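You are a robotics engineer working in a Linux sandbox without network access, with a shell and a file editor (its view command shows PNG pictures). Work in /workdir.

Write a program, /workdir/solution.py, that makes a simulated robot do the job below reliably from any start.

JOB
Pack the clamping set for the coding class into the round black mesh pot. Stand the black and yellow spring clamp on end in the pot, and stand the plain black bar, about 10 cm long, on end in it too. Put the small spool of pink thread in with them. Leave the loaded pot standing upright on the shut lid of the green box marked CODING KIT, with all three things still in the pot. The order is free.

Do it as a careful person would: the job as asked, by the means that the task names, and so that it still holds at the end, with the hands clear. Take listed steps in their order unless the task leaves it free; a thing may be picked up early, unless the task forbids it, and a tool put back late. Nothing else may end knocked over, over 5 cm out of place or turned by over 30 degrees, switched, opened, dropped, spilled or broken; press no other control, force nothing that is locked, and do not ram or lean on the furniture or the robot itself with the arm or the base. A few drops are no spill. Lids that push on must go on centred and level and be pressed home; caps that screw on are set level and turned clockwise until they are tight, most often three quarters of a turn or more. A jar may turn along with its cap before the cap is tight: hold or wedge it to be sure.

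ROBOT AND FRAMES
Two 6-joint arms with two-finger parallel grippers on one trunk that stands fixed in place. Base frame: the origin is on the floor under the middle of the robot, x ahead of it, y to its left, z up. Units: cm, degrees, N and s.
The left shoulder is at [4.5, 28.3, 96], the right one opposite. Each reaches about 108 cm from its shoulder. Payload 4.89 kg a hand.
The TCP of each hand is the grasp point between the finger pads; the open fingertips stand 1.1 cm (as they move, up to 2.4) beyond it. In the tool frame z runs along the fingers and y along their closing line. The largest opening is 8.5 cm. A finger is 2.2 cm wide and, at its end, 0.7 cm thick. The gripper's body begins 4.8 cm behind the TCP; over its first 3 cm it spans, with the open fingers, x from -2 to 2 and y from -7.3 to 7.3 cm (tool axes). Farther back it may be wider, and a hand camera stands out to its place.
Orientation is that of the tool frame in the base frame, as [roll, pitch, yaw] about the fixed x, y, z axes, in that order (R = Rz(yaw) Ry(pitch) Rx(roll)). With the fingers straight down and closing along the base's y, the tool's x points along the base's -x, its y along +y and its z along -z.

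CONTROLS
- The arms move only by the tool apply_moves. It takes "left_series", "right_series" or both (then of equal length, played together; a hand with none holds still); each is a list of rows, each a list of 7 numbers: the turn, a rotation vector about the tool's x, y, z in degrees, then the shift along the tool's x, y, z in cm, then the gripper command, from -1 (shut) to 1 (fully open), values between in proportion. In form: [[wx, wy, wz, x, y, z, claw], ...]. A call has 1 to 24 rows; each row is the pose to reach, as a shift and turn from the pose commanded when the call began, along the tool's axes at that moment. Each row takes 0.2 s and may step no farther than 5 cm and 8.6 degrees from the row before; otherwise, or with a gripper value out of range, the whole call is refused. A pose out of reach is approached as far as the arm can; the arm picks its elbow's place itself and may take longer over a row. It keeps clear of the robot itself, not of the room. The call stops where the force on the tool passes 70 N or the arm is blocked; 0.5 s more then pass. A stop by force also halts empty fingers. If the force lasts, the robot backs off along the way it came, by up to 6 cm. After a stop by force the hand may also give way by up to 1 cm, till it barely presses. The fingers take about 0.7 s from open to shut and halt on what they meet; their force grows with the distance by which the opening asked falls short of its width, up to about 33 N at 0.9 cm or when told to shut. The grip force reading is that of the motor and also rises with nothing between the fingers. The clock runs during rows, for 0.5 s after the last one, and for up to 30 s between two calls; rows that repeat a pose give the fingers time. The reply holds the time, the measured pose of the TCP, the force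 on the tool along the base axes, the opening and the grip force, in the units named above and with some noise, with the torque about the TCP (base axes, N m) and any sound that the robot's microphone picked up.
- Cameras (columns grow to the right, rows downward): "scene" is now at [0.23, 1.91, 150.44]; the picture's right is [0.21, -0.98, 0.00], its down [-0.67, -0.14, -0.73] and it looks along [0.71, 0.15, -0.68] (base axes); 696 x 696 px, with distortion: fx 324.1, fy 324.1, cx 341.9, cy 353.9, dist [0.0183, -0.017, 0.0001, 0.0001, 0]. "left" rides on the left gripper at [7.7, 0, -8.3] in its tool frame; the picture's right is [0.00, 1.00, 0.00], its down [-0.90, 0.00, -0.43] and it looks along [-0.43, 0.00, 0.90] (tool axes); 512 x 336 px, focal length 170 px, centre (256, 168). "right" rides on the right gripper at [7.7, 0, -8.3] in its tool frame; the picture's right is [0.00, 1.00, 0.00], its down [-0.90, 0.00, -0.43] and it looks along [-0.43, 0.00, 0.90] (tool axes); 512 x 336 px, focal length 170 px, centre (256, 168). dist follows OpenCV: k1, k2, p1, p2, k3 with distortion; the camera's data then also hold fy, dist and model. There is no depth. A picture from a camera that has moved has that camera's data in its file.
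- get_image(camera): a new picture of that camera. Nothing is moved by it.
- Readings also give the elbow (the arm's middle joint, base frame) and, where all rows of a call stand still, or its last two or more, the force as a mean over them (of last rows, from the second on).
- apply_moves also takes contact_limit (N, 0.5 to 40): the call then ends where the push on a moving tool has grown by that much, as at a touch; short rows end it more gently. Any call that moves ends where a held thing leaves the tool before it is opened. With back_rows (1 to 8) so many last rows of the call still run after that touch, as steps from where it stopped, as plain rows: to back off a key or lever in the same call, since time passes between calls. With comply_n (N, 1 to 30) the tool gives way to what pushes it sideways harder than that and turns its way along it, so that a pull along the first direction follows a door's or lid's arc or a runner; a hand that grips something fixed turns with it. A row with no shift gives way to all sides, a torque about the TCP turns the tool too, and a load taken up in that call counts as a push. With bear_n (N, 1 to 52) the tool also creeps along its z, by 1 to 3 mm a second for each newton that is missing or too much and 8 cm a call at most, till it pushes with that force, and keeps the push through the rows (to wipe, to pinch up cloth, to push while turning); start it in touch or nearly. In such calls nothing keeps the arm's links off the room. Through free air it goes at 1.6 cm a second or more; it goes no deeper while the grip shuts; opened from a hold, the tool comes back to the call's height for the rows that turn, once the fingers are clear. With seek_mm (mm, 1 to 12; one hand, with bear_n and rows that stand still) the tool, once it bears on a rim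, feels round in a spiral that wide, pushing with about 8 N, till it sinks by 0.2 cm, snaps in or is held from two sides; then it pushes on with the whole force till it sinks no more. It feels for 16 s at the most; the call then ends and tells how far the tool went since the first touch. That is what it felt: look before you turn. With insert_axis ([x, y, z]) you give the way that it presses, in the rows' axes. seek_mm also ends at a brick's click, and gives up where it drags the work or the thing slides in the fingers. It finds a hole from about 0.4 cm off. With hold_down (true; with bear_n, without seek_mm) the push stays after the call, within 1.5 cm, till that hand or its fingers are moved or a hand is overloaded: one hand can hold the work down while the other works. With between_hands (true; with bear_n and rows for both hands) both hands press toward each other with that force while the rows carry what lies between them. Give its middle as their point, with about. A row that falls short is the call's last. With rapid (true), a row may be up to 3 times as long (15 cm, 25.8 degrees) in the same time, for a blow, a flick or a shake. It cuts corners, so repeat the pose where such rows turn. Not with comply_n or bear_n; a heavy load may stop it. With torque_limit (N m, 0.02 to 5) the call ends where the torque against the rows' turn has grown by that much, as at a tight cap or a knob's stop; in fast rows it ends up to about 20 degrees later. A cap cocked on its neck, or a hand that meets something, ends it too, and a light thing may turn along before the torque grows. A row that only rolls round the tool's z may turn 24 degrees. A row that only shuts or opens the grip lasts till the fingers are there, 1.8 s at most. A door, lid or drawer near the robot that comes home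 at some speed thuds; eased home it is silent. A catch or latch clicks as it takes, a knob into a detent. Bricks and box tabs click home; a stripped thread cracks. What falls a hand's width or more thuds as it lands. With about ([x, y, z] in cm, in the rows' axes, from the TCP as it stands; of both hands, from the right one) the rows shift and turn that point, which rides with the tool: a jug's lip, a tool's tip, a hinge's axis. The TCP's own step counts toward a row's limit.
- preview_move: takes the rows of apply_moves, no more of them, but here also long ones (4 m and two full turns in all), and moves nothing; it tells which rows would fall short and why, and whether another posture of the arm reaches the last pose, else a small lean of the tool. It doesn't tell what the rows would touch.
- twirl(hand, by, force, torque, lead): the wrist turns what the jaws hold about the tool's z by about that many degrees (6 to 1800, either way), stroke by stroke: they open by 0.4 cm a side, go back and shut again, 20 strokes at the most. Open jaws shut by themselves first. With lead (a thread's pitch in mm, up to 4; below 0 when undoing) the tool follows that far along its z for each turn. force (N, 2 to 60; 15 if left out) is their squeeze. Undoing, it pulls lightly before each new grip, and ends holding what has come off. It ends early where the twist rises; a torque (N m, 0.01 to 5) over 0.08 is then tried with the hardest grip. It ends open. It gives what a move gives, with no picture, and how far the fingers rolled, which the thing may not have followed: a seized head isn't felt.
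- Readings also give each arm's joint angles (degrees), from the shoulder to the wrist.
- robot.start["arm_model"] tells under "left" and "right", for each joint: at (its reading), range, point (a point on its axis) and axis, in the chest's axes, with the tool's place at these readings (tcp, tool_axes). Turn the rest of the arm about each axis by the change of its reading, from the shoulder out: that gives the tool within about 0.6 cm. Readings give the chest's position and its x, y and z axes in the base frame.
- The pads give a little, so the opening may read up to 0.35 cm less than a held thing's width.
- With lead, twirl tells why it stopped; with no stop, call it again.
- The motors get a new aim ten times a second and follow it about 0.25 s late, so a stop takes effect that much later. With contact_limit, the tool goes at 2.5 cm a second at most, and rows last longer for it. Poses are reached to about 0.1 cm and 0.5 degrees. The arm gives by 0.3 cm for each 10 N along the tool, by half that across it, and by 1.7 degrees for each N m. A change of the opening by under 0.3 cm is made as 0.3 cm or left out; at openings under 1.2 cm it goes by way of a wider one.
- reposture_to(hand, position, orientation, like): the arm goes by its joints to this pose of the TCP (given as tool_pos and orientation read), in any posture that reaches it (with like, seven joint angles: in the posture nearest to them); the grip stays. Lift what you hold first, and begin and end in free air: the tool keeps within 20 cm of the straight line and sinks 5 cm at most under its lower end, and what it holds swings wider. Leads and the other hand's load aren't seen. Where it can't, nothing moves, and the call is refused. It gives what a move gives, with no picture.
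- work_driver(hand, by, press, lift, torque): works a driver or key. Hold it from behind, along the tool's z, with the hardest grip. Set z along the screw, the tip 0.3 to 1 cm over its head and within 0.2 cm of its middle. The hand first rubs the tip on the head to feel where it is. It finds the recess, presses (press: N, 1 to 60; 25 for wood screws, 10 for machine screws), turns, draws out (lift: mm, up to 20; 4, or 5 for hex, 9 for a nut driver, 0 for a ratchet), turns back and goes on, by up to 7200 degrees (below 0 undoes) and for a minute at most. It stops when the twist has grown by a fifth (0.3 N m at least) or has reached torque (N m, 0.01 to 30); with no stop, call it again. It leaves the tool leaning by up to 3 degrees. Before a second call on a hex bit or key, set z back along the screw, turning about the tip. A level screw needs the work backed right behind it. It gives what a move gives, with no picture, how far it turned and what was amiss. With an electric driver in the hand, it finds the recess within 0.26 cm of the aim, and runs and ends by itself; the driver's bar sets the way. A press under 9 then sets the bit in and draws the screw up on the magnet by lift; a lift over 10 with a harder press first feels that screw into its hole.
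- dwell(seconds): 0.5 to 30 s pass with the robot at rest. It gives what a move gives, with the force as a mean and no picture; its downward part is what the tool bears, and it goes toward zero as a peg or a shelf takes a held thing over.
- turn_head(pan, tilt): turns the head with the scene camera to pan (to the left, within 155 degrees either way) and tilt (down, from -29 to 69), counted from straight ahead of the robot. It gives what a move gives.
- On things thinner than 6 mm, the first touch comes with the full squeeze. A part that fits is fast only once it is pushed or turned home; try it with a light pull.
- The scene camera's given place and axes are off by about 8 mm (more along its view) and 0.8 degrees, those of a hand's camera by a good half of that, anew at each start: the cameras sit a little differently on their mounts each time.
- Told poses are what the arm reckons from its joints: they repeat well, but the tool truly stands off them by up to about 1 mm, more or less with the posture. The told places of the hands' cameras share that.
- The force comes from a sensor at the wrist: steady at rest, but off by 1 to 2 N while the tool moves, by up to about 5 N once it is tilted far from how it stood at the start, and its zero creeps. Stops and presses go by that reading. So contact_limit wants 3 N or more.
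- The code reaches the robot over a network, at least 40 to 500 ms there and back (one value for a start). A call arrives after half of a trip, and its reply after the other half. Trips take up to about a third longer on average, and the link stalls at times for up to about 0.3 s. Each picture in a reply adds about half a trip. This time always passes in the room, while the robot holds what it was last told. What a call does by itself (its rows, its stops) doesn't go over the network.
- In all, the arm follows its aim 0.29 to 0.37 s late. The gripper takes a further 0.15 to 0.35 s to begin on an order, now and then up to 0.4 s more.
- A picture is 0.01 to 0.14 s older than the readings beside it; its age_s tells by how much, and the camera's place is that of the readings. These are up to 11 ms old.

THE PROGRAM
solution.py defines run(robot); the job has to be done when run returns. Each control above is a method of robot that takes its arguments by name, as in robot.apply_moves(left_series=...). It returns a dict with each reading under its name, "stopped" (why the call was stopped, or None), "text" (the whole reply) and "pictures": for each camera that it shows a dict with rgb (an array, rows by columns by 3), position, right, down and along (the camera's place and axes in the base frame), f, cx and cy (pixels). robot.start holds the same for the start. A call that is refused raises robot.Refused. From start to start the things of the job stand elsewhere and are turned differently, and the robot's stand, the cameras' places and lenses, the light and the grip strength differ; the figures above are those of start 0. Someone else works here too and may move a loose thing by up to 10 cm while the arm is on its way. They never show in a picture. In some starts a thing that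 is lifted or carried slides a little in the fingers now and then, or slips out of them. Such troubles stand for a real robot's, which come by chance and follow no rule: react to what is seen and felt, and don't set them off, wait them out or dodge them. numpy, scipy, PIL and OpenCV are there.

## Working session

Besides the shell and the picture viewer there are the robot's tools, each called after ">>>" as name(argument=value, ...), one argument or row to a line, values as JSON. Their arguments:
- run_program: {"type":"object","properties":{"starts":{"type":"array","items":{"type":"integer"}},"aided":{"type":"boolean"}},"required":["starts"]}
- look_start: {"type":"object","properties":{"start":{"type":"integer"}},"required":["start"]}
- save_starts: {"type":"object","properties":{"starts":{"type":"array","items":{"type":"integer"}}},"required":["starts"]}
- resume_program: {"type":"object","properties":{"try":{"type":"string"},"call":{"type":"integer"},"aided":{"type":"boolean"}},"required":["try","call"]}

Start 0 reads:
time: 0.0
left_tool_pos: [40.56, 24.58, 127.27]
left_orientation: [180.0, 0.0, 180.0]
left_contact_force: [0.0, 0.0, 0.0]
left_wrist_torque: [0.0, 0.0, 0.0]
left_opening: 8.51
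left_grasp_force: 0.0
left_joint angles: [6.5, -13.9, 0.0, 82.7, 68.7, 90.0, 6.4]
left_elbow: [-4.19, 42.51, 137.21]
right_tool_pos: [38.31, -5.93, 131.26]
right_orientation: [180.0, -0.1, -180.0]
right_contact_force: [0.0, 0.0, 0.0]
right_wrist_torque: [0.0, 0.0, 0.0]
right_opening: 8.51
right_grasp_force: 0.0
right_joint angles: [32.1, 1.7, 0.0, 62.6, 64.2, 90.0, 32.0]
right_elbow: [6.7, -40.8, 138.51]
chest position: [-0.01, 0.01, 96.0]
chest axes: [[1.0, -0.0002, 0.0], [0.0002, 1.0, 0.0], [0.0, 0.0, 1.0]]
head pan, tilt: [12.2, 43.2]
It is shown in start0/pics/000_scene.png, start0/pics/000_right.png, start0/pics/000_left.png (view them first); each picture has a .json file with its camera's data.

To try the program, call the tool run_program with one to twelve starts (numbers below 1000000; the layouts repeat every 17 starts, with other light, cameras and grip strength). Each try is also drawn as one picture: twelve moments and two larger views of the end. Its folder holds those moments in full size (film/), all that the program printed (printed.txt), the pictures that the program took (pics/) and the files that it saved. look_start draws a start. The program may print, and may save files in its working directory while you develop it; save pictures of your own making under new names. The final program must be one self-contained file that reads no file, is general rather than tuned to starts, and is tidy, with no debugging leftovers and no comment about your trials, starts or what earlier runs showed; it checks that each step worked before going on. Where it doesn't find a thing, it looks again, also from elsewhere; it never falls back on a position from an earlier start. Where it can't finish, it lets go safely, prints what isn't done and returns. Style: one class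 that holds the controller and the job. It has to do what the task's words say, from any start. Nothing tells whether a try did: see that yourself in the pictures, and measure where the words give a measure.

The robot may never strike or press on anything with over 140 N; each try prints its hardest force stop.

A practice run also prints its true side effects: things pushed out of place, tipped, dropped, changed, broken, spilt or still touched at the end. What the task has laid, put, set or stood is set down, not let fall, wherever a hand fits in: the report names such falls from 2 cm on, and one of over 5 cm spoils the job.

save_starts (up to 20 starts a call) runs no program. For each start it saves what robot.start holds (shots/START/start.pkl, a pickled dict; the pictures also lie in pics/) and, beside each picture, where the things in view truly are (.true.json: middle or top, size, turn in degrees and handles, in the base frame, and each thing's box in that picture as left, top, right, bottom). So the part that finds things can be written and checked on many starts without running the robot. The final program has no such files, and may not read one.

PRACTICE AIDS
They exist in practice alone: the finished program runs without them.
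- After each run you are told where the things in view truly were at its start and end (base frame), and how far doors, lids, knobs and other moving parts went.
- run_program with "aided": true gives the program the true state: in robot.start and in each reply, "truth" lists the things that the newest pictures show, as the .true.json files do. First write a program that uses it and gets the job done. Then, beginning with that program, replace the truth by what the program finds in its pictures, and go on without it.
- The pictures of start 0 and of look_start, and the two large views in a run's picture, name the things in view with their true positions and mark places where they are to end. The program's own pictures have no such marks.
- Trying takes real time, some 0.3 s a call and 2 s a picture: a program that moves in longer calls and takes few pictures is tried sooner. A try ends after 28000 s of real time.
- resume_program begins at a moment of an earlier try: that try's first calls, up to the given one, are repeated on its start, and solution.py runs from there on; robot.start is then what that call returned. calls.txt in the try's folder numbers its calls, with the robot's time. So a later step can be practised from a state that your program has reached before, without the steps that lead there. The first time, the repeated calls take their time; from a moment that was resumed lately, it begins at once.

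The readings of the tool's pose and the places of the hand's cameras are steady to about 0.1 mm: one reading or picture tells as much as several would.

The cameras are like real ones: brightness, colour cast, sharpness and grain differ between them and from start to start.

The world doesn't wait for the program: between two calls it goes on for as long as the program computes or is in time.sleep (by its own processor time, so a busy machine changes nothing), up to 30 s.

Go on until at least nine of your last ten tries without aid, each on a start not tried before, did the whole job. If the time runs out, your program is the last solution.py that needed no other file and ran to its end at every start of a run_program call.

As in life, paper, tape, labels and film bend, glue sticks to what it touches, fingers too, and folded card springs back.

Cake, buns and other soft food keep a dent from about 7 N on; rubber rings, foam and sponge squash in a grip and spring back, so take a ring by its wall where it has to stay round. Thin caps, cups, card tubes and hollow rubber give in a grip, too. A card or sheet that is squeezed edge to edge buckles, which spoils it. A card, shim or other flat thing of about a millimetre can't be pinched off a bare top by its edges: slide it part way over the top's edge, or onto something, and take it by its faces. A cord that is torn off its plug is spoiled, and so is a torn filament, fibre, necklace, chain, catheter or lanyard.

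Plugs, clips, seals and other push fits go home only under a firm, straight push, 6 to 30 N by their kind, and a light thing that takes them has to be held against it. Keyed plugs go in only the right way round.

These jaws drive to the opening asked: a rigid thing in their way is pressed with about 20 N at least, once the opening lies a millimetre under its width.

```bash
cd /workdir; ls -laR . | head -50; cat start0/pics/*.json; nproc; free -g; python3 -c "import cv2, scipy, numpy, sys; print(cv2.__version__, scipy.__version__, numpy.__version__, sys.version)"; pip list 2>/dev/null
```

```text
.:
total 16
drwxr-xr-x  4 agent agent 4096 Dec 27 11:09 .
drwxr-xr-x 22 root  root  4096 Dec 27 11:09 ..
drwxr-xr-x  2 agent agent 4096 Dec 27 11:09 pics
drwxr-xr-x  3 agent agent 4096 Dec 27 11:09 start0

./pics:
total 8
drwxr-xr-x 2 agent agent 4096 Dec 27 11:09 .
drwxr-xr-x 4 agent agent 4096 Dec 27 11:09 ..

./start0:
total 12
drwxr-xr-x 3 agent agent 4096 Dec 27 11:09 .
drwxr-xr-x 4 agent agent 4096 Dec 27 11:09 ..
drwxr-xr-x 2 agent agent 4096 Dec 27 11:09 pics

./start0/pics:
total 1140
drwxr-xr-x 2 agent agent   4096 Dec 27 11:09 .
drwxr-xr-x 3 agent agent   4096 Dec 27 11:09 ..
-rw-r--r-- 1 agent agent    194 Jan  1  1970 000_left.json
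-rw-r--r-- 1 agent agent 259554 Jan  1  1970 000_left.png
-rw-r--r-- 1 agent agent    195 Jan  1  1970 000_right.json
-rw-r--r-- 1 agent agent 218140 Jan  1  1970 000_right.png
-rw-r--r-- 1 agent agent    270 Jan  1  1970 000_scene.json
-rw-r--r-- 1 agent agent 660650 Jan  1  1970 000_scene.png
{"position": [32.79, 24.64, 135.59], "right": [0.0015, 1.0, -0.0004], "down": [0.9031, -0.0012, 0.4295], "along": [0.4295, -0.0009, -0.9031], "f": 169.7, "cx": 256.0, "cy": 168.0, "age_s": 0.08}{"position": [30.66, -5.93, 139.65], "right": [0.0009, 1.0, -0.0003], "down": [0.9036, -0.0006, 0.4283], "along": [0.4283, -0.0006, -0.9036], "f": 169.7, "cx": 256.0, "cy": 168.0, "age_s": 0.102}{"position": [0.23, 1.91, 150.44], "right": [0.2115, -0.9774, 0.0], "down": [-0.6691, -0.1448, -0.729], "along": [0.7125, 0.1541, -0.6846], "f": 324.1, "cx": 341.9, "cy": 353.9, "fy": 324.1, "dist": [0.0183, -0.017, 0.0001, 0.0001, 0], "model": "radial", "age_s": 0.098}2
               total        used        free      shared  buff/cache   available
Mem:               3           0           3           0           0           3
Swap:              0           0           0
4.12.0 1.16.1 2.3.5 3.13.15 (main, Aug  5 2026, 12:25:43) [GCC 15.3.0]
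```

View /workdir/start0/pics/000_scene.png

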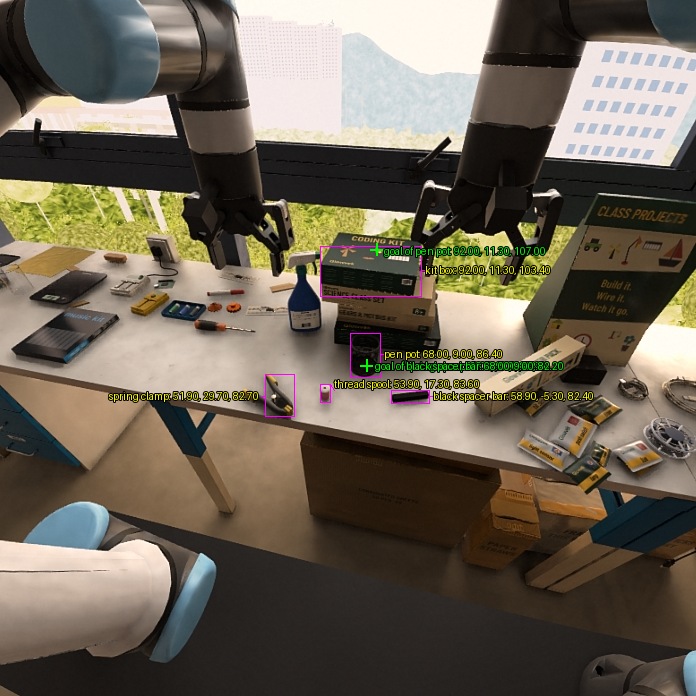

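View /workdir/start0/pics/000_right.png

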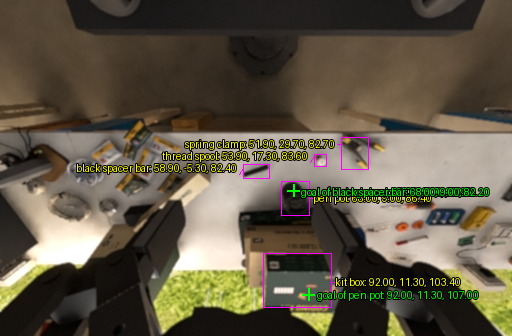

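View /workdir/start0/pics/000_left.png

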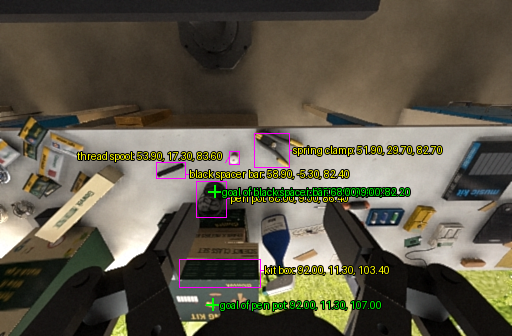

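>>> save_starts(
  starts=[0,1,2,3,4,5,6,7,8,9,10,11,12,13,14,15,16],
)

```text
shots/0: start.pkl, pics/000_scene.true.json, pics/000_right.true.json, pics/000_left.true.json
shots/1: start.pkl, pics/000_scene.true.json, pics/000_right.true.json, pics/000_left.true.json
shots/2: start.pkl, pics/000_scene.true.json, pics/000_right.true.json, pics/000_left.true.json
shots/3: start.pkl, pics/000_scene.true.json, pics/000_right.true.json, pics/000_left.true.json
shots/4: start.pkl, pics/000_scene.true.json, pics/000_right.true.json, pics/000_left.true.json
shots/5: start.pkl, pics/000_scene.true.json, pics/000_right.true.json, pics/000_left.true.json
shots/6: start.pkl, pics/000_scene.true.json, pics/000_right.true.json, pics/000_left.true.json
shots/7: start.pkl, pics/000_scene.true.json, pics/000_right.true.json, pics/000_left.true.json
shots/8: start.pkl, pics/000_scene.true.json, pics/000_right.true.json, pics/000_left.true.json
shots/9: start.pkl, pics/000_scene.true.json, pics/000_right.true.json, pics/000_left.true.json
shots/10: start.pkl, pics/000_scene.true.json, pics/000_right.true.json, pics/000_left.true.json
shots/11: start.pkl, pics/000_scene.true.json, pics/000_right.true.json, pics/000_left.true.json
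shots/12: start.pkl, pics/000_scene.true.json, pics/000_right.true.json, pics/000_left.true.json
shots/13: start.pkl, pics/000_scene.true.json, pics/000_right.true.json, pics/000_left.true.json
shots/14: start.pkl, pics/000_scene.true.json, pics/000_right.true.json, pics/000_left.true.json
shots/15: start.pkl, pics/000_scene.true.json, pics/000_right.true.json, pics/000_left.true.json
shots/16: start.pkl, pics/000_scene.true.json, pics/000_right.true.json, pics/000_left.true.json
```

```bash
cd /workdir; ls -R shots/0; cat shots/0/pics/000_scene.true.json; echo; python3 -c "
import pickle, json
s=pickle.load(open('shots/0/start.pkl','rb'))
for k,v in s.items():
    if k=='pictures':
        for c,p in v.items(): print(c,{a:(b if a!='rgb' else (b.shape,b.dtype)) for a,b in p.items()})
    else: print(k,repr(v))
"
```

```text
shots/0:
pics
start.pkl

shots/0/pics:
000_left.json
000_left.png
000_left.true.json
000_right.json
000_right.png
000_right.true.json
000_scene.json
000_scene.png
000_scene.true.json
{"time_s": 0.0, "things": [{"name": "thread spool", "centre": [53.9, 17.3, 83.6], "size": [2.8, 2.8, 4.3], "yaw": -173.0, "tilt": 0, "foot_top_z": [81.5, 85.8], "box": [320, 384, 330, 402]}, {"name": "pen pot", "centre": [68.0, 9.0, 86.4], "size": [8.0, 8.0, 9.8], "yaw": 110.0, "tilt": 0, "foot_top_z": [81.5, 91.3], "box": [350, 333, 380, 377]}, {"name": "spring clamp", "centre": [51.9, 29.7, 82.7], "size": [15.2, 4.3, 2.3], "yaw": -121.0, "tilt": 2, "foot_top_z": [81.4, 84.1], "handles": [[51.9, 33.9, 82.6]], "box": [265, 374, 294, 416]}, {"name": "black spacer bar", "centre": [58.9, -5.3, 82.4], "size": [1.6, 10.0, 1.8], "yaw": -159.0, "tilt": 0, "foot_top_z": [81.5, 83.3], "box": [391, 390, 429, 403]}, {"name": "kit box", "centre": [92.0, 11.3, 103.4], "size": [27.2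, 22.6, 6.1], "yaw": -91.0, "tilt": 0, "foot_top_z": [100.4, 106.5], "box": [320, 246, 421, 296]}]}
stopped None
text 'time: 0.0\nleft_tool_pos: [40.56, 24.58, 127.27]\nleft_orientation: [180.0, 0.0, 180.0]\nleft_contact_force: [0.0, 0.0, 0.0]\nleft_wrist_torque: [0.0, 0.0, 0.0]\nleft_opening: 8.51\nleft_grasp_force: 0.0\nleft_joint angles: [6.5, -13.9, 0.0, 82.7, 68.7, 90.0, 6.4]\nleft_elbow: [-4.19, 42.51, 137.21]\nright_tool_pos: [38.31, -5.93, 131.26]\nright_orientation: [180.0, -0.1, -180.0]\nright_contact_force: [0.0, 0.0, 0.0]\nright_wrist_torque: [0.0, 0.0, 0.0]\nright_opening: 8.51\nright_grasp_force: 0.0\nright_joint angles: [32.1, 1.7, 0.0, 62.6, 64.2, 90.0, 32.0]\nright_elbow: [6.7, -40.8, 138.51]\nchest position: [-0.01, 0.01, 96.0]\nchest axes: [[1.0, -0.0002, 0.0], [0.0002, 1.0, 0.0], [0.0, 0.0, 1.0]]\nhead pan, tilt: [12.2, 43.2]'
time 0.0
left_tool_pos [40.56, 24.58, 127.27]
left_orientation [180.0, 0.0, 180.0]
left_contact_force [0.0, 0.0, 0.0]
left_wrist_torque [0.0, 0.0, 0.0]
left_opening 8.51
left_grasp_force 0.0
left_joint angles [6.5, -13.9, 0.0, 82.7, 68.7, 90.0, 6.4]
left_elbow [-4.19, 42.51, 137.21]
right_tool_pos [38.31, -5.93, 131.26]
right_orientation [180.0, -0.1, -180.0]
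right_contact_force [0.0, 0.0, 0.0]
right_wrist_torque [0.0, 0.0, 0.0]
right_opening 8.51
right_grasp_force 0.0
right_joint angles [32.1, 1.7, 0.0, 62.6, 64.2, 90.0, 32.0]
right_elbow [6.7, -40.8, 138.51]
chest position [-0.01, 0.01, 96.0]
chest axes [[1.0, -0.0002, 0.0], [0.0002, 1.0, 0.0], [0.0, 0.0, 1.0]]
head pan, tilt [12.2, 43.2]
scene {'position': array([  0.23,   1.91, 150.44]), 'right': array([ 0.2115, -0.9774,  0.    ]), 'down': array([-0.6691, -0.1448, -0.729 ]), 'along': array([ 0.7125,  0.1541, -0.6846]), 'f': 324.1, 'cx': 341.9, 'cy': 353.9, 'fy': 324.1, 'dist': array([ 0.0183, -0.017 ,  0.0001,  0.0001,  0.    ]), 'model': 'radial', 'age_s': 0.098, 'rgb': ((696, 696, 3), dtype('uint8'))}
right {'position': array([ 30.66,  -5.93, 139.65]), 'right': array([ 9.e-04,  1.e+00, -3.e-04]), 'down': array([ 9.036e-01, -6.000e-04,  4.283e-01]), 'along': array([ 4.283e-01, -6.000e-04, -9.036e-01]), 'f': 169.7, 'cx': 256.0, 'cy': 168.0, 'age_s': 0.102, 'rgb': ((336, 512, 3), dtype('uint8'))}
left {'position': array([ 32.79,  24.64, 135.59]), 'right': array([ 1.5e-03,  1.0e+00, -4.0e-04]), 'down': array([ 0.9031, -0.0012,  0.4295]), 'along': array([ 4.295e-01, -9.000e-04, -9.031e-01]), 'f': 169.7, 'cx': 256.0, 'cy': 168.0, 'age_s': 0.08, 'rgb': ((336, 512, 3), dtype('uint8'))}
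arm_model {'left': {'at': [6.47, -13.95, 0.0, 82.69, 68.74, 89.98, 6.44], 'range': [[-170.0, 170.0], [-95.0, 112.0], [0.0, 0.0], [2.0, 164.0], [-66.0, 273.0], [-170.0, 170.0], [-175.0, 175.0]], 'point': [[6.0, 42.0, 0.0], [4.45, 28.29, 0.0], [4.45, 28.29, 0.0], [-4.26, 42.46, 41.25], [32.04, 38.34, 55.46], [30.61, 25.72, 55.46], [40.55, 24.6, 45.46]], 'axis': [[0.0, 0.0, -1.0], [0.1126, 0.9936, 0.0], [0.0, 0.0, 0.0], [0.1126, 0.9936, 0.0], [-0.1126, -0.9936, 0.0], [0.9936, -0.1126, 0.0001], [0.0, 0.0003, 1.0]], 'slides': [False, False, False, False, False, False, False], 'tcp': [40.55, 24.59, 31.26], 'tool_axes': [[-1.0, 0.0005, 0.0], [0.0005, 1.0, -0.0003], [0.0, -0.0003, -1.0]]}, 'right': {'at': [32.06, 1.66, 0.0, 62.65, 64.24, 89.97, 32.05], 'range': [[-170.0, 170.0], [-95.0, 112.0], [0.0, 0.0], [2.0, 164.0], [-66.0, 273.0], [-170.0, 170.0], [-175.0, 175.0]], 'point': [[6.0, -42.0, 0.0], [-1.32, -30.3, 0.0], [-1.32, -30.3, 0.0], [6.67, -40.76, 42.48], [36.61, -22.01, 59.48], [29.87, -11.24, 59.48], [38.33, -5.94, 49.47]], 'axis': [[0.0, 0.0, 1.0], [-0.5307, 0.8475, 0.0], [0.0, 0.0, 0.0], [-0.5307, 0.8475, 0.0], [0.5307, -0.8475, 0.0], [-0.8475, -0.5307, 0.0012], [-0.0012, -0.0002, -1.0]], 'slides': [False, False, False, False, False, False, False], 'tcp': [38.31, -5.94, 35.26], 'tool_axes': [[-1.0, -0.0001, 0.0012], [-0.0001, 1.0, -0.0002], [-0.0012, -0.0002, -1.0]]}}
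```

```bash
cd /workdir; python3 -c "
import pickle, json
for i in range(17):
    s=pickle.load(open(f'shots/{i}/start.pkl','rb'))
    t=json.load(open(f'shots/{i}/pics/000_scene.true.json'))
    print(i, s['left_tool_pos'], s['right_tool_pos'], s.get('head pan, tilt'), s['chest position'])
    for o in (t if isinstance(t,list) else t.get('things',t)):
        print('   ',o)
"
```

```text
0 [40.56, 24.58, 127.27] [38.31, -5.93, 131.26] [12.2, 43.2] [-0.01, 0.01, 96.0]
    {'name': 'thread spool', 'centre': [53.9, 17.3, 83.6], 'size': [2.8, 2.8, 4.3], 'yaw': -173.0, 'tilt': 0, 'foot_top_z': [81.5, 85.8], 'box': [320, 384, 330, 402]}
    {'name': 'pen pot', 'centre': [68.0, 9.0, 86.4], 'size': [8.0, 8.0, 9.8], 'yaw': 110.0, 'tilt': 0, 'foot_top_z': [81.5, 91.3], 'box': [350, 333, 380, 377]}
    {'name': 'spring clamp', 'centre': [51.9, 29.7, 82.7], 'size': [15.2, 4.3, 2.3], 'yaw': -121.0, 'tilt': 2, 'foot_top_z': [81.4, 84.1], 'handles': [[51.9, 33.9, 82.6]], 'box': [265, 374, 294, 416]}
    {'name': 'black spacer bar', 'centre': [58.9, -5.3, 82.4], 'size': [1.6, 10.0, 1.8], 'yaw': -159.0, 'tilt': 0, 'foot_top_z': [81.5, 83.3], 'box': [391, 390, 429, 403]}
    {'name': 'kit box', 'centre': [92.0, 11.3, 103.4], 'size': [27.2, 22.6, 6.1], 'yaw': -91.0, 'tilt': 0, 'foot_top_z': [100.4, 106.5], 'box': [320, 246, 421, 296]}
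1 [35.48, 15.73, 133.35] [36.96, -11.68, 124.76] [8.2, 34.3] [-0.01, 0.0, 96.0]
    {'name': 'thread spool', 'centre': [52.0, -18.7, 83.6], 'size': [2.8, 2.8, 4.3], 'yaw': -100.0, 'tilt': 0, 'foot_top_z': [81.5, 85.8], 'box': [451, 473, 468, 495]}
    {'name': 'pen pot', 'centre': [69.4, -3.4, 86.4], 'size': [8.0, 8.0, 9.8], 'yaw': 159.0, 'tilt': 0, 'foot_top_z': [81.5, 91.3], 'box': [376, 388, 411, 437]}
    {'name': 'spring clamp', 'centre': [60.0, 44.7, 82.7], 'size': [15.2, 4.3, 2.3], 'yaw': -74.0, 'tilt': 2, 'foot_top_z': [81.4, 84.1], 'handles': [[56.9, 47.7, 82.6]], 'box': [176, 423, 235, 438]}
    {'name': 'black spacer bar', 'centre': [65.5, -20.0, 82.4], 'size': [1.6, 10.0, 1.8], 'yaw': -149.0, 'tilt': 0, 'foot_top_z': [81.5, 83.3], 'box': [438, 431, 474, 452]}
    {'name': 'kit box', 'centre': [92.0, 1.3, 103.4], 'size': [27.2, 22.6, 6.1], 'yaw': -91.0, 'tilt': 0, 'foot_top_z': [100.4, 106.5], 'box': [329, 320, 431, 348]}
2 [40.03, 25.36, 126.97] [36.84, -11.97, 124.67] [19.0, 39.2] [0.0, -0.0, 95.99]
    {'name': 'thread spool', 'centre': [72.5, 15.7, 83.6], 'size': [2.8, 2.8, 4.3], 'yaw': 120.0, 'tilt': 0, 'foot_top_z': [81.5, 85.8], 'box': [384, 366, 396, 384]}
    {'name': 'pen pot', 'centre': [66.8, 3.2, 86.4], 'size': [8.0, 8.0, 9.8], 'yaw': -1.0, 'tilt': 0, 'foot_top_z': [81.5, 91.3], 'box': [416, 367, 457, 420]}
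    {'name': 'spring clamp', 'centre': [62.8, 49.6, 82.7], 'size': [15.2, 4.3, 2.3], 'yaw': -129.0, 'tilt': 2, 'foot_top_z': [81.4, 84.1], 'handles': [[63.4, 53.8, 82.6]], 'box': [249, 353, 268, 395]}
    {'name': 'black spacer bar', 'centre': [65.7, -8.3, 82.4], 'size': [1.6, 10.0, 1.8], 'yaw': 15.0, 'tilt': 0, 'foot_top_z': [81.5, 83.3], 'box': [458, 415, 505, 426]}
    {'name': 'kit box', 'centre': [97.0, 6.3, 103.4], 'size': [27.2, 22.6, 6.1], 'yaw': -91.0, 'tilt': 0, 'foot_top_z': [100.4, 106.5], 'box': [391, 272, 505, 313]}
3 [37.17, 11.09, 124.79] [34.75, -17.28, 133.24] [1.6, 39.7] [0.0, 0.01, 96.0]
    {'name': 'thread spool', 'centre': [58.3, -13.4, 83.6], 'size': [2.8, 2.8, 4.3], 'yaw': 70.0, 'tilt': 0, 'foot_top_z': [81.5, 85.8], 'box': [398, 411, 411, 430]}
    {'name': 'pen pot', 'centre': [53.8, -6.2, 86.4], 'size': [8.0, 8.0, 9.8], 'yaw': 177.0, 'tilt': 0, 'foot_top_z': [81.5, 91.3], 'box': [360, 401, 397, 454]}
    {'name': 'spring clamp', 'centre': [57.2, 17.7, 82.7], 'size': [15.2, 4.3, 2.3], 'yaw': -102.0, 'tilt': 2, 'foot_top_z': [81.4, 84.1], 'handles': [[55.8, 21.7, 82.6]], 'box': [256, 410, 308, 438]}
    {'name': 'black spacer bar', 'centre': [53.9, -21.1, 82.4], 'size': [1.6, 10.0, 1.8], 'yaw': -106.0, 'tilt': 0, 'foot_top_z': [81.5, 83.3], 'box': [430, 421, 443, 458]}
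    {'name': 'kit box', 'centre': [92.0, 1.3, 103.4], 'size': [27.2, 22.6, 6.1], 'yaw': -91.0, 'tilt': 0, 'foot_top_z': [100.4, 106.5], 'box': [299, 296, 400, 318]}
4 [45.13, 33.12, 127.68] [38.06, -7.68, 131.18] [21.6, 39.9] [-0.0, 0.02, 95.98]
    {'name': 'thread spool', 'centre': [64.4, -8.7, 83.6], 'size': [2.8, 2.8, 4.3], 'yaw': -145.0, 'tilt': 0, 'foot_top_z': [81.5, 85.8], 'box': [459, 404, 475, 423]}
    {'name': 'pen pot', 'centre': [54.2, 17.1, 86.4], 'size': [8.0, 8.0, 9.8], 'yaw': -94.0, 'tilt': 0, 'foot_top_z': [81.5, 91.3], 'box': [346, 381, 380, 431]}
    {'name': 'spring clamp', 'centre': [58.3, 65.2, 82.7], 'size': [15.2, 4.3, 2.3], 'yaw': 57.0, 'tilt': 2, 'foot_top_z': [81.4, 84.1], 'handles': [[58.2, 60.9, 82.6]], 'box': [212, 343, 226, 379]}
    {'name': 'black spacer bar', 'centre': [69.4, 13.6, 82.4], 'size': [1.6, 10.0, 1.8], 'yaw': -119.0, 'tilt': 0, 'foot_top_z': [81.5, 83.3], 'box': [375, 371, 402, 392]}
    {'name': 'kit box', 'centre': [92.0, 11.3, 103.4], 'size': [27.2, 22.6, 6.1], 'yaw': -91.0, 'tilt': 0, 'foot_top_z': [100.4, 106.5], 'box': [367, 271, 476, 322]}
5 [34.1, 18.52, 134.51] [36.74, -12.33, 128.7] [4.7, 43.0] [-0.02, 0.0, 96.01]
    {'name': 'thread spool', 'centre': [52.3, -24.3, 83.6], 'size': [2.8, 2.8, 4.3], 'yaw': -132.0, 'tilt': 0, 'foot_top_z': [81.5, 85.8], 'box': [454, 408, 470, 427]}
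    {'name': 'pen pot', 'centre': [49.6, 10.8, 86.4], 'size': [8.0, 8.0, 9.8], 'yaw': -119.0, 'tilt': 0, 'foot_top_z': [81.5, 91.3], 'box': [300, 382, 336, 434]}
    {'name': 'spring clamp', 'centre': [63.5, 28.3, 82.7], 'size': [15.2, 4.3, 2.3], 'yaw': 160.0, 'tilt': 2, 'foot_top_z': [81.4, 84.1], 'handles': [[67.7, 29.1, 82.6]], 'box': [242, 357, 287, 391]}
    {'name': 'black spacer bar', 'centre': [64.8, -0.6, 82.4], 'size': [1.6, 10.0, 1.8], 'yaw': -170.0, 'tilt': 0, 'foot_top_z': [81.5, 83.3], 'box': [349, 373, 385, 382]}
    {'name': 'kit box', 'centre': [92.0, 6.3, 103.4], 'size': [27.2, 22.6, 6.1], 'yaw': -91.0, 'tilt': 0, 'foot_top_z': [100.4, 106.5], 'box': [298, 248, 398, 294]}
6 [35.29, 16.12, 128.31] [44.36, -16.79, 124.79] [-2.5, 40.1] [-0.0, 0.01, 96.01]
    {'name': 'thread spool', 'centre': [58.1, 10.4, 83.6], 'size': [2.8, 2.8, 4.3], 'yaw': -81.0, 'tilt': 0, 'foot_top_z': [81.5, 85.8], 'box': [285, 401, 296, 418]}
    {'name': 'pen pot', 'centre': [72.0, 5.5, 86.4], 'size': [8.0, 8.0, 9.8], 'yaw': 160.0, 'tilt': 0, 'foot_top_z': [81.5, 91.3], 'box': [295, 347, 324, 388]}
    {'name': 'spring clamp', 'centre': [72.5, 28.3, 82.7], 'size': [15.2, 4.3, 2.3], 'yaw': -168.0, 'tilt': 2, 'foot_top_z': [81.4, 84.1], 'handles': [[75.6, 31.2, 82.6]], 'box': [226, 358, 244, 396]}
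    {'name': 'black spacer bar', 'centre': [55.0, -26.3, 82.4], 'size': [1.6, 10.0, 1.8], 'yaw': 2.0, 'tilt': 0, 'foot_top_z': [81.5, 83.3], 'box': [406, 415, 445, 425]}
    {'name': 'kit box', 'centre': [97.0, 6.3, 103.4], 'size': [27.2, 22.6, 6.1], 'yaw': -91.0, 'tilt': 0, 'foot_top_z': [100.4, 106.5], 'box': [259, 284, 353, 303]}
7 [33.75, 19.12, 131.31] [38.27, -6.19, 128.17] [3.9, 44.5] [-0.02, 0.0, 95.99]
    {'name': 'thread spool', 'centre': [51.0, 12.4, 83.6], 'size': [2.8, 2.8, 4.3], 'yaw': -101.0, 'tilt': 0, 'foot_top_z': [81.5, 85.8], 'box': [296, 388, 308, 407]}
    {'name': 'pen pot', 'centre': [63.4, 12.1, 86.4], 'size': [8.0, 8.0, 9.8], 'yaw': -82.0, 'tilt': 0, 'foot_top_z': [81.5, 91.3], 'box': [292, 334, 323, 379]}
    {'name': 'spring clamp', 'centre': [71.6, 28.0, 82.7], 'size': [15.2, 4.3, 2.3], 'yaw': 72.0, 'tilt': 2, 'foot_top_z': [81.4, 84.1], 'handles': [[72.5, 23.8, 82.6]], 'box': [243, 333, 282, 358]}
    {'name': 'black spacer bar', 'centre': [54.8, 3.3, 82.4], 'size': [1.6, 10.0, 1.8], 'yaw': 7.0, 'tilt': 0, 'foot_top_z': [81.5, 83.3], 'box': [319, 385, 356, 396]}
    {'name': 'kit box', 'centre': [92.0, 6.3, 103.4], 'size': [27.2, 22.6, 6.1], 'yaw': -91.0, 'tilt': 0, 'foot_top_z': [100.4, 106.5], 'box': [283, 255, 380, 284]}
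8 [33.78, 19.14, 132.71] [44.96, -15.08, 124.75] [8.2, 33.7] [-0.01, -0.03, 96.01]
    {'name': 'thread spool', 'centre': [56.1, -16.9, 83.6], 'size': [2.8, 2.8, 4.3], 'yaw': -66.0, 'tilt': 0, 'foot_top_z': [81.5, 85.8], 'box': [449, 470, 465, 492]}
    {'name': 'pen pot', 'centre': [65.4, 16.1, 86.4], 'size': [8.0, 8.0, 9.8], 'yaw': 111.0, 'tilt': 0, 'foot_top_z': [81.5, 91.3], 'box': [306, 404, 338, 453]}
    {'name': 'spring clamp', 'centre': [60.9, 39.9, 82.7], 'size': [15.2, 4.3, 2.3], 'yaw': -21.0, 'tilt': 2, 'foot_top_z': [81.4, 84.1], 'handles': [[56.7, 39.2, 82.6]], 'box': [201, 422, 255, 462]}
    {'name': 'black spacer bar', 'centre': [64.3, -9.7, 82.4], 'size': [1.6, 10.0, 1.8], 'yaw': -164.0, 'tilt': 0, 'foot_top_z': [81.5, 83.3], 'box': [402, 447, 443, 460]}
    {'name': 'kit box', 'centre': [92.0, 11.3, 103.4], 'size': [27.2, 22.6, 6.1], 'yaw': -91.0, 'tilt': 0, 'foot_top_z': [100.4, 106.5], 'box': [298, 314, 403, 356]}
9 [46.26, 31.67, 124.8] [35.94, -14.66, 127.72] [6.9, 37.9] [-0.0, -0.01, 96.01]
    {'name': 'thread spool', 'centre': [47.5, -24.5, 83.6], 'size': [2.8, 2.8, 4.3], 'yaw': -24.0, 'tilt': 0, 'foot_top_z': [81.5, 85.8], 'box': [478, 462, 496, 484]}
    {'name': 'pen pot', 'centre': [50.0, 7.7, 86.4], 'size': [8.0, 8.0, 9.8], 'yaw': -157.0, 'tilt': 0, 'foot_top_z': [81.5, 91.3], 'box': [325, 413, 362, 469]}
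    {'name': 'spring clamp', 'centre': [48.7, 40.7, 82.7], 'size': [15.2, 4.3, 2.3], 'yaw': 42.0, 'tilt': 2, 'foot_top_z': [81.4, 84.1], 'handles': [[47.5, 36.6, 82.6]], 'box': [202, 415, 221, 471]}
    {'name': 'black spacer bar', 'centre': [60.5, -5.2, 82.4], 'size': [1.6, 10.0, 1.8], 'yaw': 133.0, 'tilt': 0, 'foot_top_z': [81.5, 83.3], 'box': [383, 408, 415, 439]}
    {'name': 'kit box', 'centre': [87.0, 11.3, 103.4], 'size': [27.2, 22.6, 6.1], 'yaw': -91.0, 'tilt': 0, 'foot_top_z': [100.4, 106.5], 'box': [290, 276, 397, 333]}
    {'name': 'spray bottle trigger', 'centre': [79.0, 27.7, 104.0], 'handles': [[79.2, 27.0, 103.5]], 'moves': 'turns', 'axis': [0.94, 0.34, 0.0], 'pivot': [78.9, 28.1, 106.3], 'now': -0.0, 'shut_open': [0.0, 20.0], 'box': [282, 301, 288, 316]}
10 [34.15, 18.4, 132.15] [37.56, -9.7, 124.79] [2.7, 42.6] [-0.0, -0.0, 96.02]
    {'name': 'thread spool', 'centre': [65.3, -6.2, 83.6], 'size': [2.8, 2.8, 4.3], 'yaw': 98.0, 'tilt': 0, 'foot_top_z': [81.5, 85.8], 'box': [372, 364, 382, 380]}
    {'name': 'pen pot', 'centre': [61.2, 14.9, 86.4], 'size': [8.0, 8.0, 9.8], 'yaw': -138.0, 'tilt': 0, 'foot_top_z': [81.5, 91.3], 'box': [287, 352, 319, 396]}
    {'name': 'spring clamp', 'centre': [70.8, 42.7, 82.7], 'size': [15.2, 4.3, 2.3], 'yaw': -82.0, 'tilt': 2, 'foot_top_z': [81.4, 84.1], 'handles': [[68.1, 46.1, 82.6]], 'box': [198, 353, 246, 363]}
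    {'name': 'black spacer bar', 'centre': [53.2, -21.4, 82.4], 'size': [1.6, 10.0, 1.8], 'yaw': 29.0, 'tilt': 0, 'foot_top_z': [81.5, 83.3], 'box': [418, 399, 452, 420]}
    {'name': 'kit box', 'centre': [97.0, 11.3, 103.4], 'size': [27.2, 22.6, 6.1], 'yaw': -91.0, 'tilt': 0, 'foot_top_z': [100.4, 106.5], 'box': [275, 268, 366, 287]}
11 [36.49, 13.29, 133.13] [37.06, -11.57, 132.56] [3.7, 32.5] [-0.0, -0.02, 95.98]
    {'name': 'thread spool', 'centre': [46.9, -17.0, 83.6], 'size': [2.8, 2.8, 4.3], 'yaw': 158.0, 'tilt': 0, 'foot_top_z': [81.5, 85.8], 'box': [423, 489, 438, 510]}
    {'name': 'pen pot', 'centre': [59.3, 2.7, 86.4], 'size': [8.0, 8.0, 9.8], 'yaw': 99.0, 'tilt': 0, 'foot_top_z': [81.5, 91.3], 'box': [333, 420, 365, 469]}
    {'name': 'spring clamp', 'centre': [59.1, 25.6, 82.7], 'size': [15.2, 4.3, 2.3], 'yaw': 166.0, 'tilt': 2, 'foot_top_z': [81.4, 84.1], 'handles': [[63.2, 26.9, 82.6]], 'box': [242, 430, 285, 472]}
    {'name': 'black spacer bar', 'centre': [69.3, -18.6, 82.4], 'size': [1.6, 10.0, 1.8], 'yaw': 104.0, 'tilt': 0, 'foot_top_z': [81.5, 83.3], 'box': [414, 417, 433, 447]}
    {'name': 'kit box', 'centre': [92.0, 6.3, 103.4], 'size': [27.2, 22.6, 6.1], 'yaw': -91.0, 'tilt': 0, 'foot_top_z': [100.4, 106.5], 'box': [295, 336, 389, 358]}
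12 [44.16, 17.31, 124.82] [34.42, -17.95, 132.89] [-5.6, 44.2] [-0.01, -0.02, 96.01]
    {'name': 'thread spool', 'centre': [72.9, -2.1, 83.6], 'size': [2.8, 2.8, 4.3], 'yaw': 133.0, 'tilt': 0, 'foot_top_z': [81.5, 85.8], 'box': [314, 332, 325, 350]}
    {'name': 'pen pot', 'centre': [58.0, -6.3, 86.4], 'size': [8.0, 8.0, 9.8], 'yaw': 145.0, 'tilt': 0, 'foot_top_z': [81.5, 91.3], 'box': [322, 346, 356, 396]}
    {'name': 'spring clamp', 'centre': [58.6, 14.6, 82.7], 'size': [15.2, 4.3, 2.3], 'yaw': 39.0, 'tilt': 2, 'foot_top_z': [81.4, 84.1], 'handles': [[57.2, 10.6, 82.6]], 'box': [245, 363, 273, 409]}
    {'name': 'black spacer bar', 'centre': [77.4, -18.2, 82.4], 'size': [1.6, 10.0, 1.8], 'yaw': -158.0, 'tilt': 0, 'foot_top_z': [81.5, 83.3], 'box': [357, 322, 388, 339]}
    {'name': 'kit box', 'centre': [97.0, 1.3, 103.4], 'size': [27.2, 22.6, 6.1], 'yaw': -91.0, 'tilt': 0, 'foot_top_z': [100.4, 106.5], 'box': [247, 244, 351, 269]}
13 [35.25, 16.22, 128.48] [36.21, -13.88, 127.02] [9.5, 36.8] [0.01, -0.0, 96.02]
    {'name': 'thread spool', 'centre': [49.7, 6.9, 83.6], 'size': [2.8, 2.8, 4.3], 'yaw': -152.0, 'tilt': 0, 'foot_top_z': [81.5, 85.8], 'box': [349, 459, 363, 482]}
    {'name': 'pen pot', 'centre': [69.7, 5.1, 86.4], 'size': [8.0, 8.0, 9.8], 'yaw': 6.0, 'tilt': 0, 'foot_top_z': [81.5, 91.3], 'box': [359, 375, 393, 425]}
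    {'name': 'spring clamp', 'centre': [57.7, 24.9, 82.7], 'size': [15.2, 4.3, 2.3], 'yaw': -121.0, 'tilt': 2, 'foot_top_z': [81.4, 84.1], 'handles': [[57.7, 29.2, 82.6]], 'box': [271, 412, 305, 458]}
    {'name': 'black spacer bar', 'centre': [68.5, -20.1, 82.4], 'size': [1.6, 10.0, 1.8], 'yaw': 55.0, 'tilt': 0, 'foot_top_z': [81.5, 83.3], 'box': [460, 415, 488, 443]}
    {'name': 'kit box', 'centre': [92.0, 6.3, 103.4], 'size': [27.2, 22.6, 6.1], 'yaw': -91.0, 'tilt': 0, 'foot_top_z': [100.4, 106.5], 'box': [326, 303, 436, 337]}
14 [48.45, 28.16, 124.75] [36.63, -12.72, 131.03] [11.0, 42.5] [-0.0, -0.0, 95.99]
    {'name': 'thread spool', 'centre': [70.7, -2.0, 83.6], 'size': [2.8, 2.8, 4.3], 'yaw': -1.0, 'tilt': 0, 'foot_top_z': [81.5, 85.8], 'box': [403, 354, 415, 371]}
    {'name': 'pen pot', 'centre': [60.3, 3.3, 86.4], 'size': [8.0, 8.0, 9.8], 'yaw': -27.0, 'tilt': 0, 'foot_top_z': [81.5, 91.3], 'box': [369, 355, 405, 404]}
    {'name': 'spring clamp', 'centre': [57.5, 38.4, 82.7], 'size': [15.2, 4.3, 2.3], 'yaw': 10.0, 'tilt': 2, 'foot_top_z': [81.4, 84.1], 'handles': [[54.2, 35.6, 82.6]], 'box': [239, 354, 268, 400]}
    {'name': 'black spacer bar', 'centre': [72.5, -14.2, 82.4], 'size': [1.6, 10.0, 1.8], 'yaw': -132.0, 'tilt': 0, 'foot_top_z': [81.5, 83.3], 'box': [437, 357, 466, 378]}
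    {'name': 'kit box', 'centre': [97.0, 1.3, 103.4], 'size': [27.2, 22.6, 6.1], 'yaw': -91.0, 'tilt': 0, 'foot_top_z': [100.4, 106.5], 'box': [359, 256, 464, 287]}
15 [40.73, 24.31, 128.56] [37.52, -9.97, 124.83] [7.8, 32.4] [0.01, 0.0, 96.01]
    {'name': 'thread spool', 'centre': [75.6, 9.6, 83.6], 'size': [2.8, 2.8, 4.3], 'yaw': 40.0, 'tilt': 0, 'foot_top_z': [81.5, 85.8], 'box': [343, 398, 352, 413]}
    {'name': 'pen pot', 'centre': [73.5, -5.1, 86.4], 'size': [8.0, 8.0, 9.8], 'yaw': 175.0, 'tilt': 0, 'foot_top_z': [81.5, 91.3], 'box': [381, 386, 411, 430]}
    {'name': 'spring clamp', 'centre': [68.1, 23.4, 82.7], 'size': [15.2, 4.3, 2.3], 'yaw': -9.0, 'tilt': 2, 'foot_top_z': [81.4, 84.1], 'handles': [[64.1, 21.8, 82.6]], 'box': [280, 403, 314, 441]}
    {'name': 'black spacer bar', 'centre': [56.9, -4.7, 82.4], 'size': [1.6, 10.0, 1.8], 'yaw': -99.0, 'tilt': 0, 'foot_top_z': [81.5, 83.3], 'box': [387, 446, 400, 482]}
    {'name': 'kit box', 'centre': [97.0, 6.3, 103.4], 'size': [27.2, 22.6, 6.1], 'yaw': -91.0, 'tilt': 0, 'foot_top_z': [100.4, 106.5], 'box': [317, 323, 409, 347]}
16 [36.79, 12.28, 128.6] [36.83, -12.15, 129.99] [7.8, 41.4] [0.0, 0.01, 96.0]
    {'name': 'thread spool', 'centre': [53.9, -11.6, 83.6], 'size': [2.8, 2.8, 4.3], 'yaw': -42.0, 'tilt': 0, 'foot_top_z': [81.5, 85.8], 'box': [424, 409, 439, 429]}
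    {'name': 'pen pot', 'centre': [59.8, -2.5, 86.4], 'size': [8.0, 8.0, 9.8], 'yaw': -73.0, 'tilt': 0, 'foot_top_z': [81.5, 91.3], 'box': [378, 363, 415, 414]}
    {'name': 'spring clamp', 'centre': [49.3, 33.6, 82.7], 'size': [15.2, 4.3, 2.3], 'yaw': -159.0, 'tilt': 2, 'foot_top_z': [81.4, 84.1], 'handles': [[51.9, 37.0, 82.6]], 'box': [231, 389, 254, 444]}
    {'name': 'black spacer bar', 'centre': [63.5, -15.8, 82.4], 'size': [1.6, 10.0, 1.8], 'yaw': 87.0, 'tilt': 0, 'foot_top_z': [81.5, 83.3], 'box': [442, 378, 450, 411]}
    {'name': 'kit box', 'centre': [87.0, 1.3, 103.4], 'size': [27.2, 22.6, 6.1], 'yaw': -91.0, 'tilt': 0, 'foot_top_z': [100.4, 106.5], 'box': [335, 281, 446, 309]}
```

```bash
cd /workdir; mkdir -p v; python3 -c "
import cv2, numpy as np
for g in range(3):
    ims=[]
    for i in range(6*g,6*g+6):
        if i>16: ims.append(np.zeros((696,696,3),np.uint8)); continue
        im=cv2.imread(f'shots/{i}/pics/000_scene.png'); cv2.putText(im,str(i),(10,680),0,1,(0,255,255),2); ims.append(im)
    cv2.imwrite(f'v/m{g}.png',np.vstack([np.hstack(ims[:3]),np.hstack(ims[3:])]))
"
```

```text
(no output)
```

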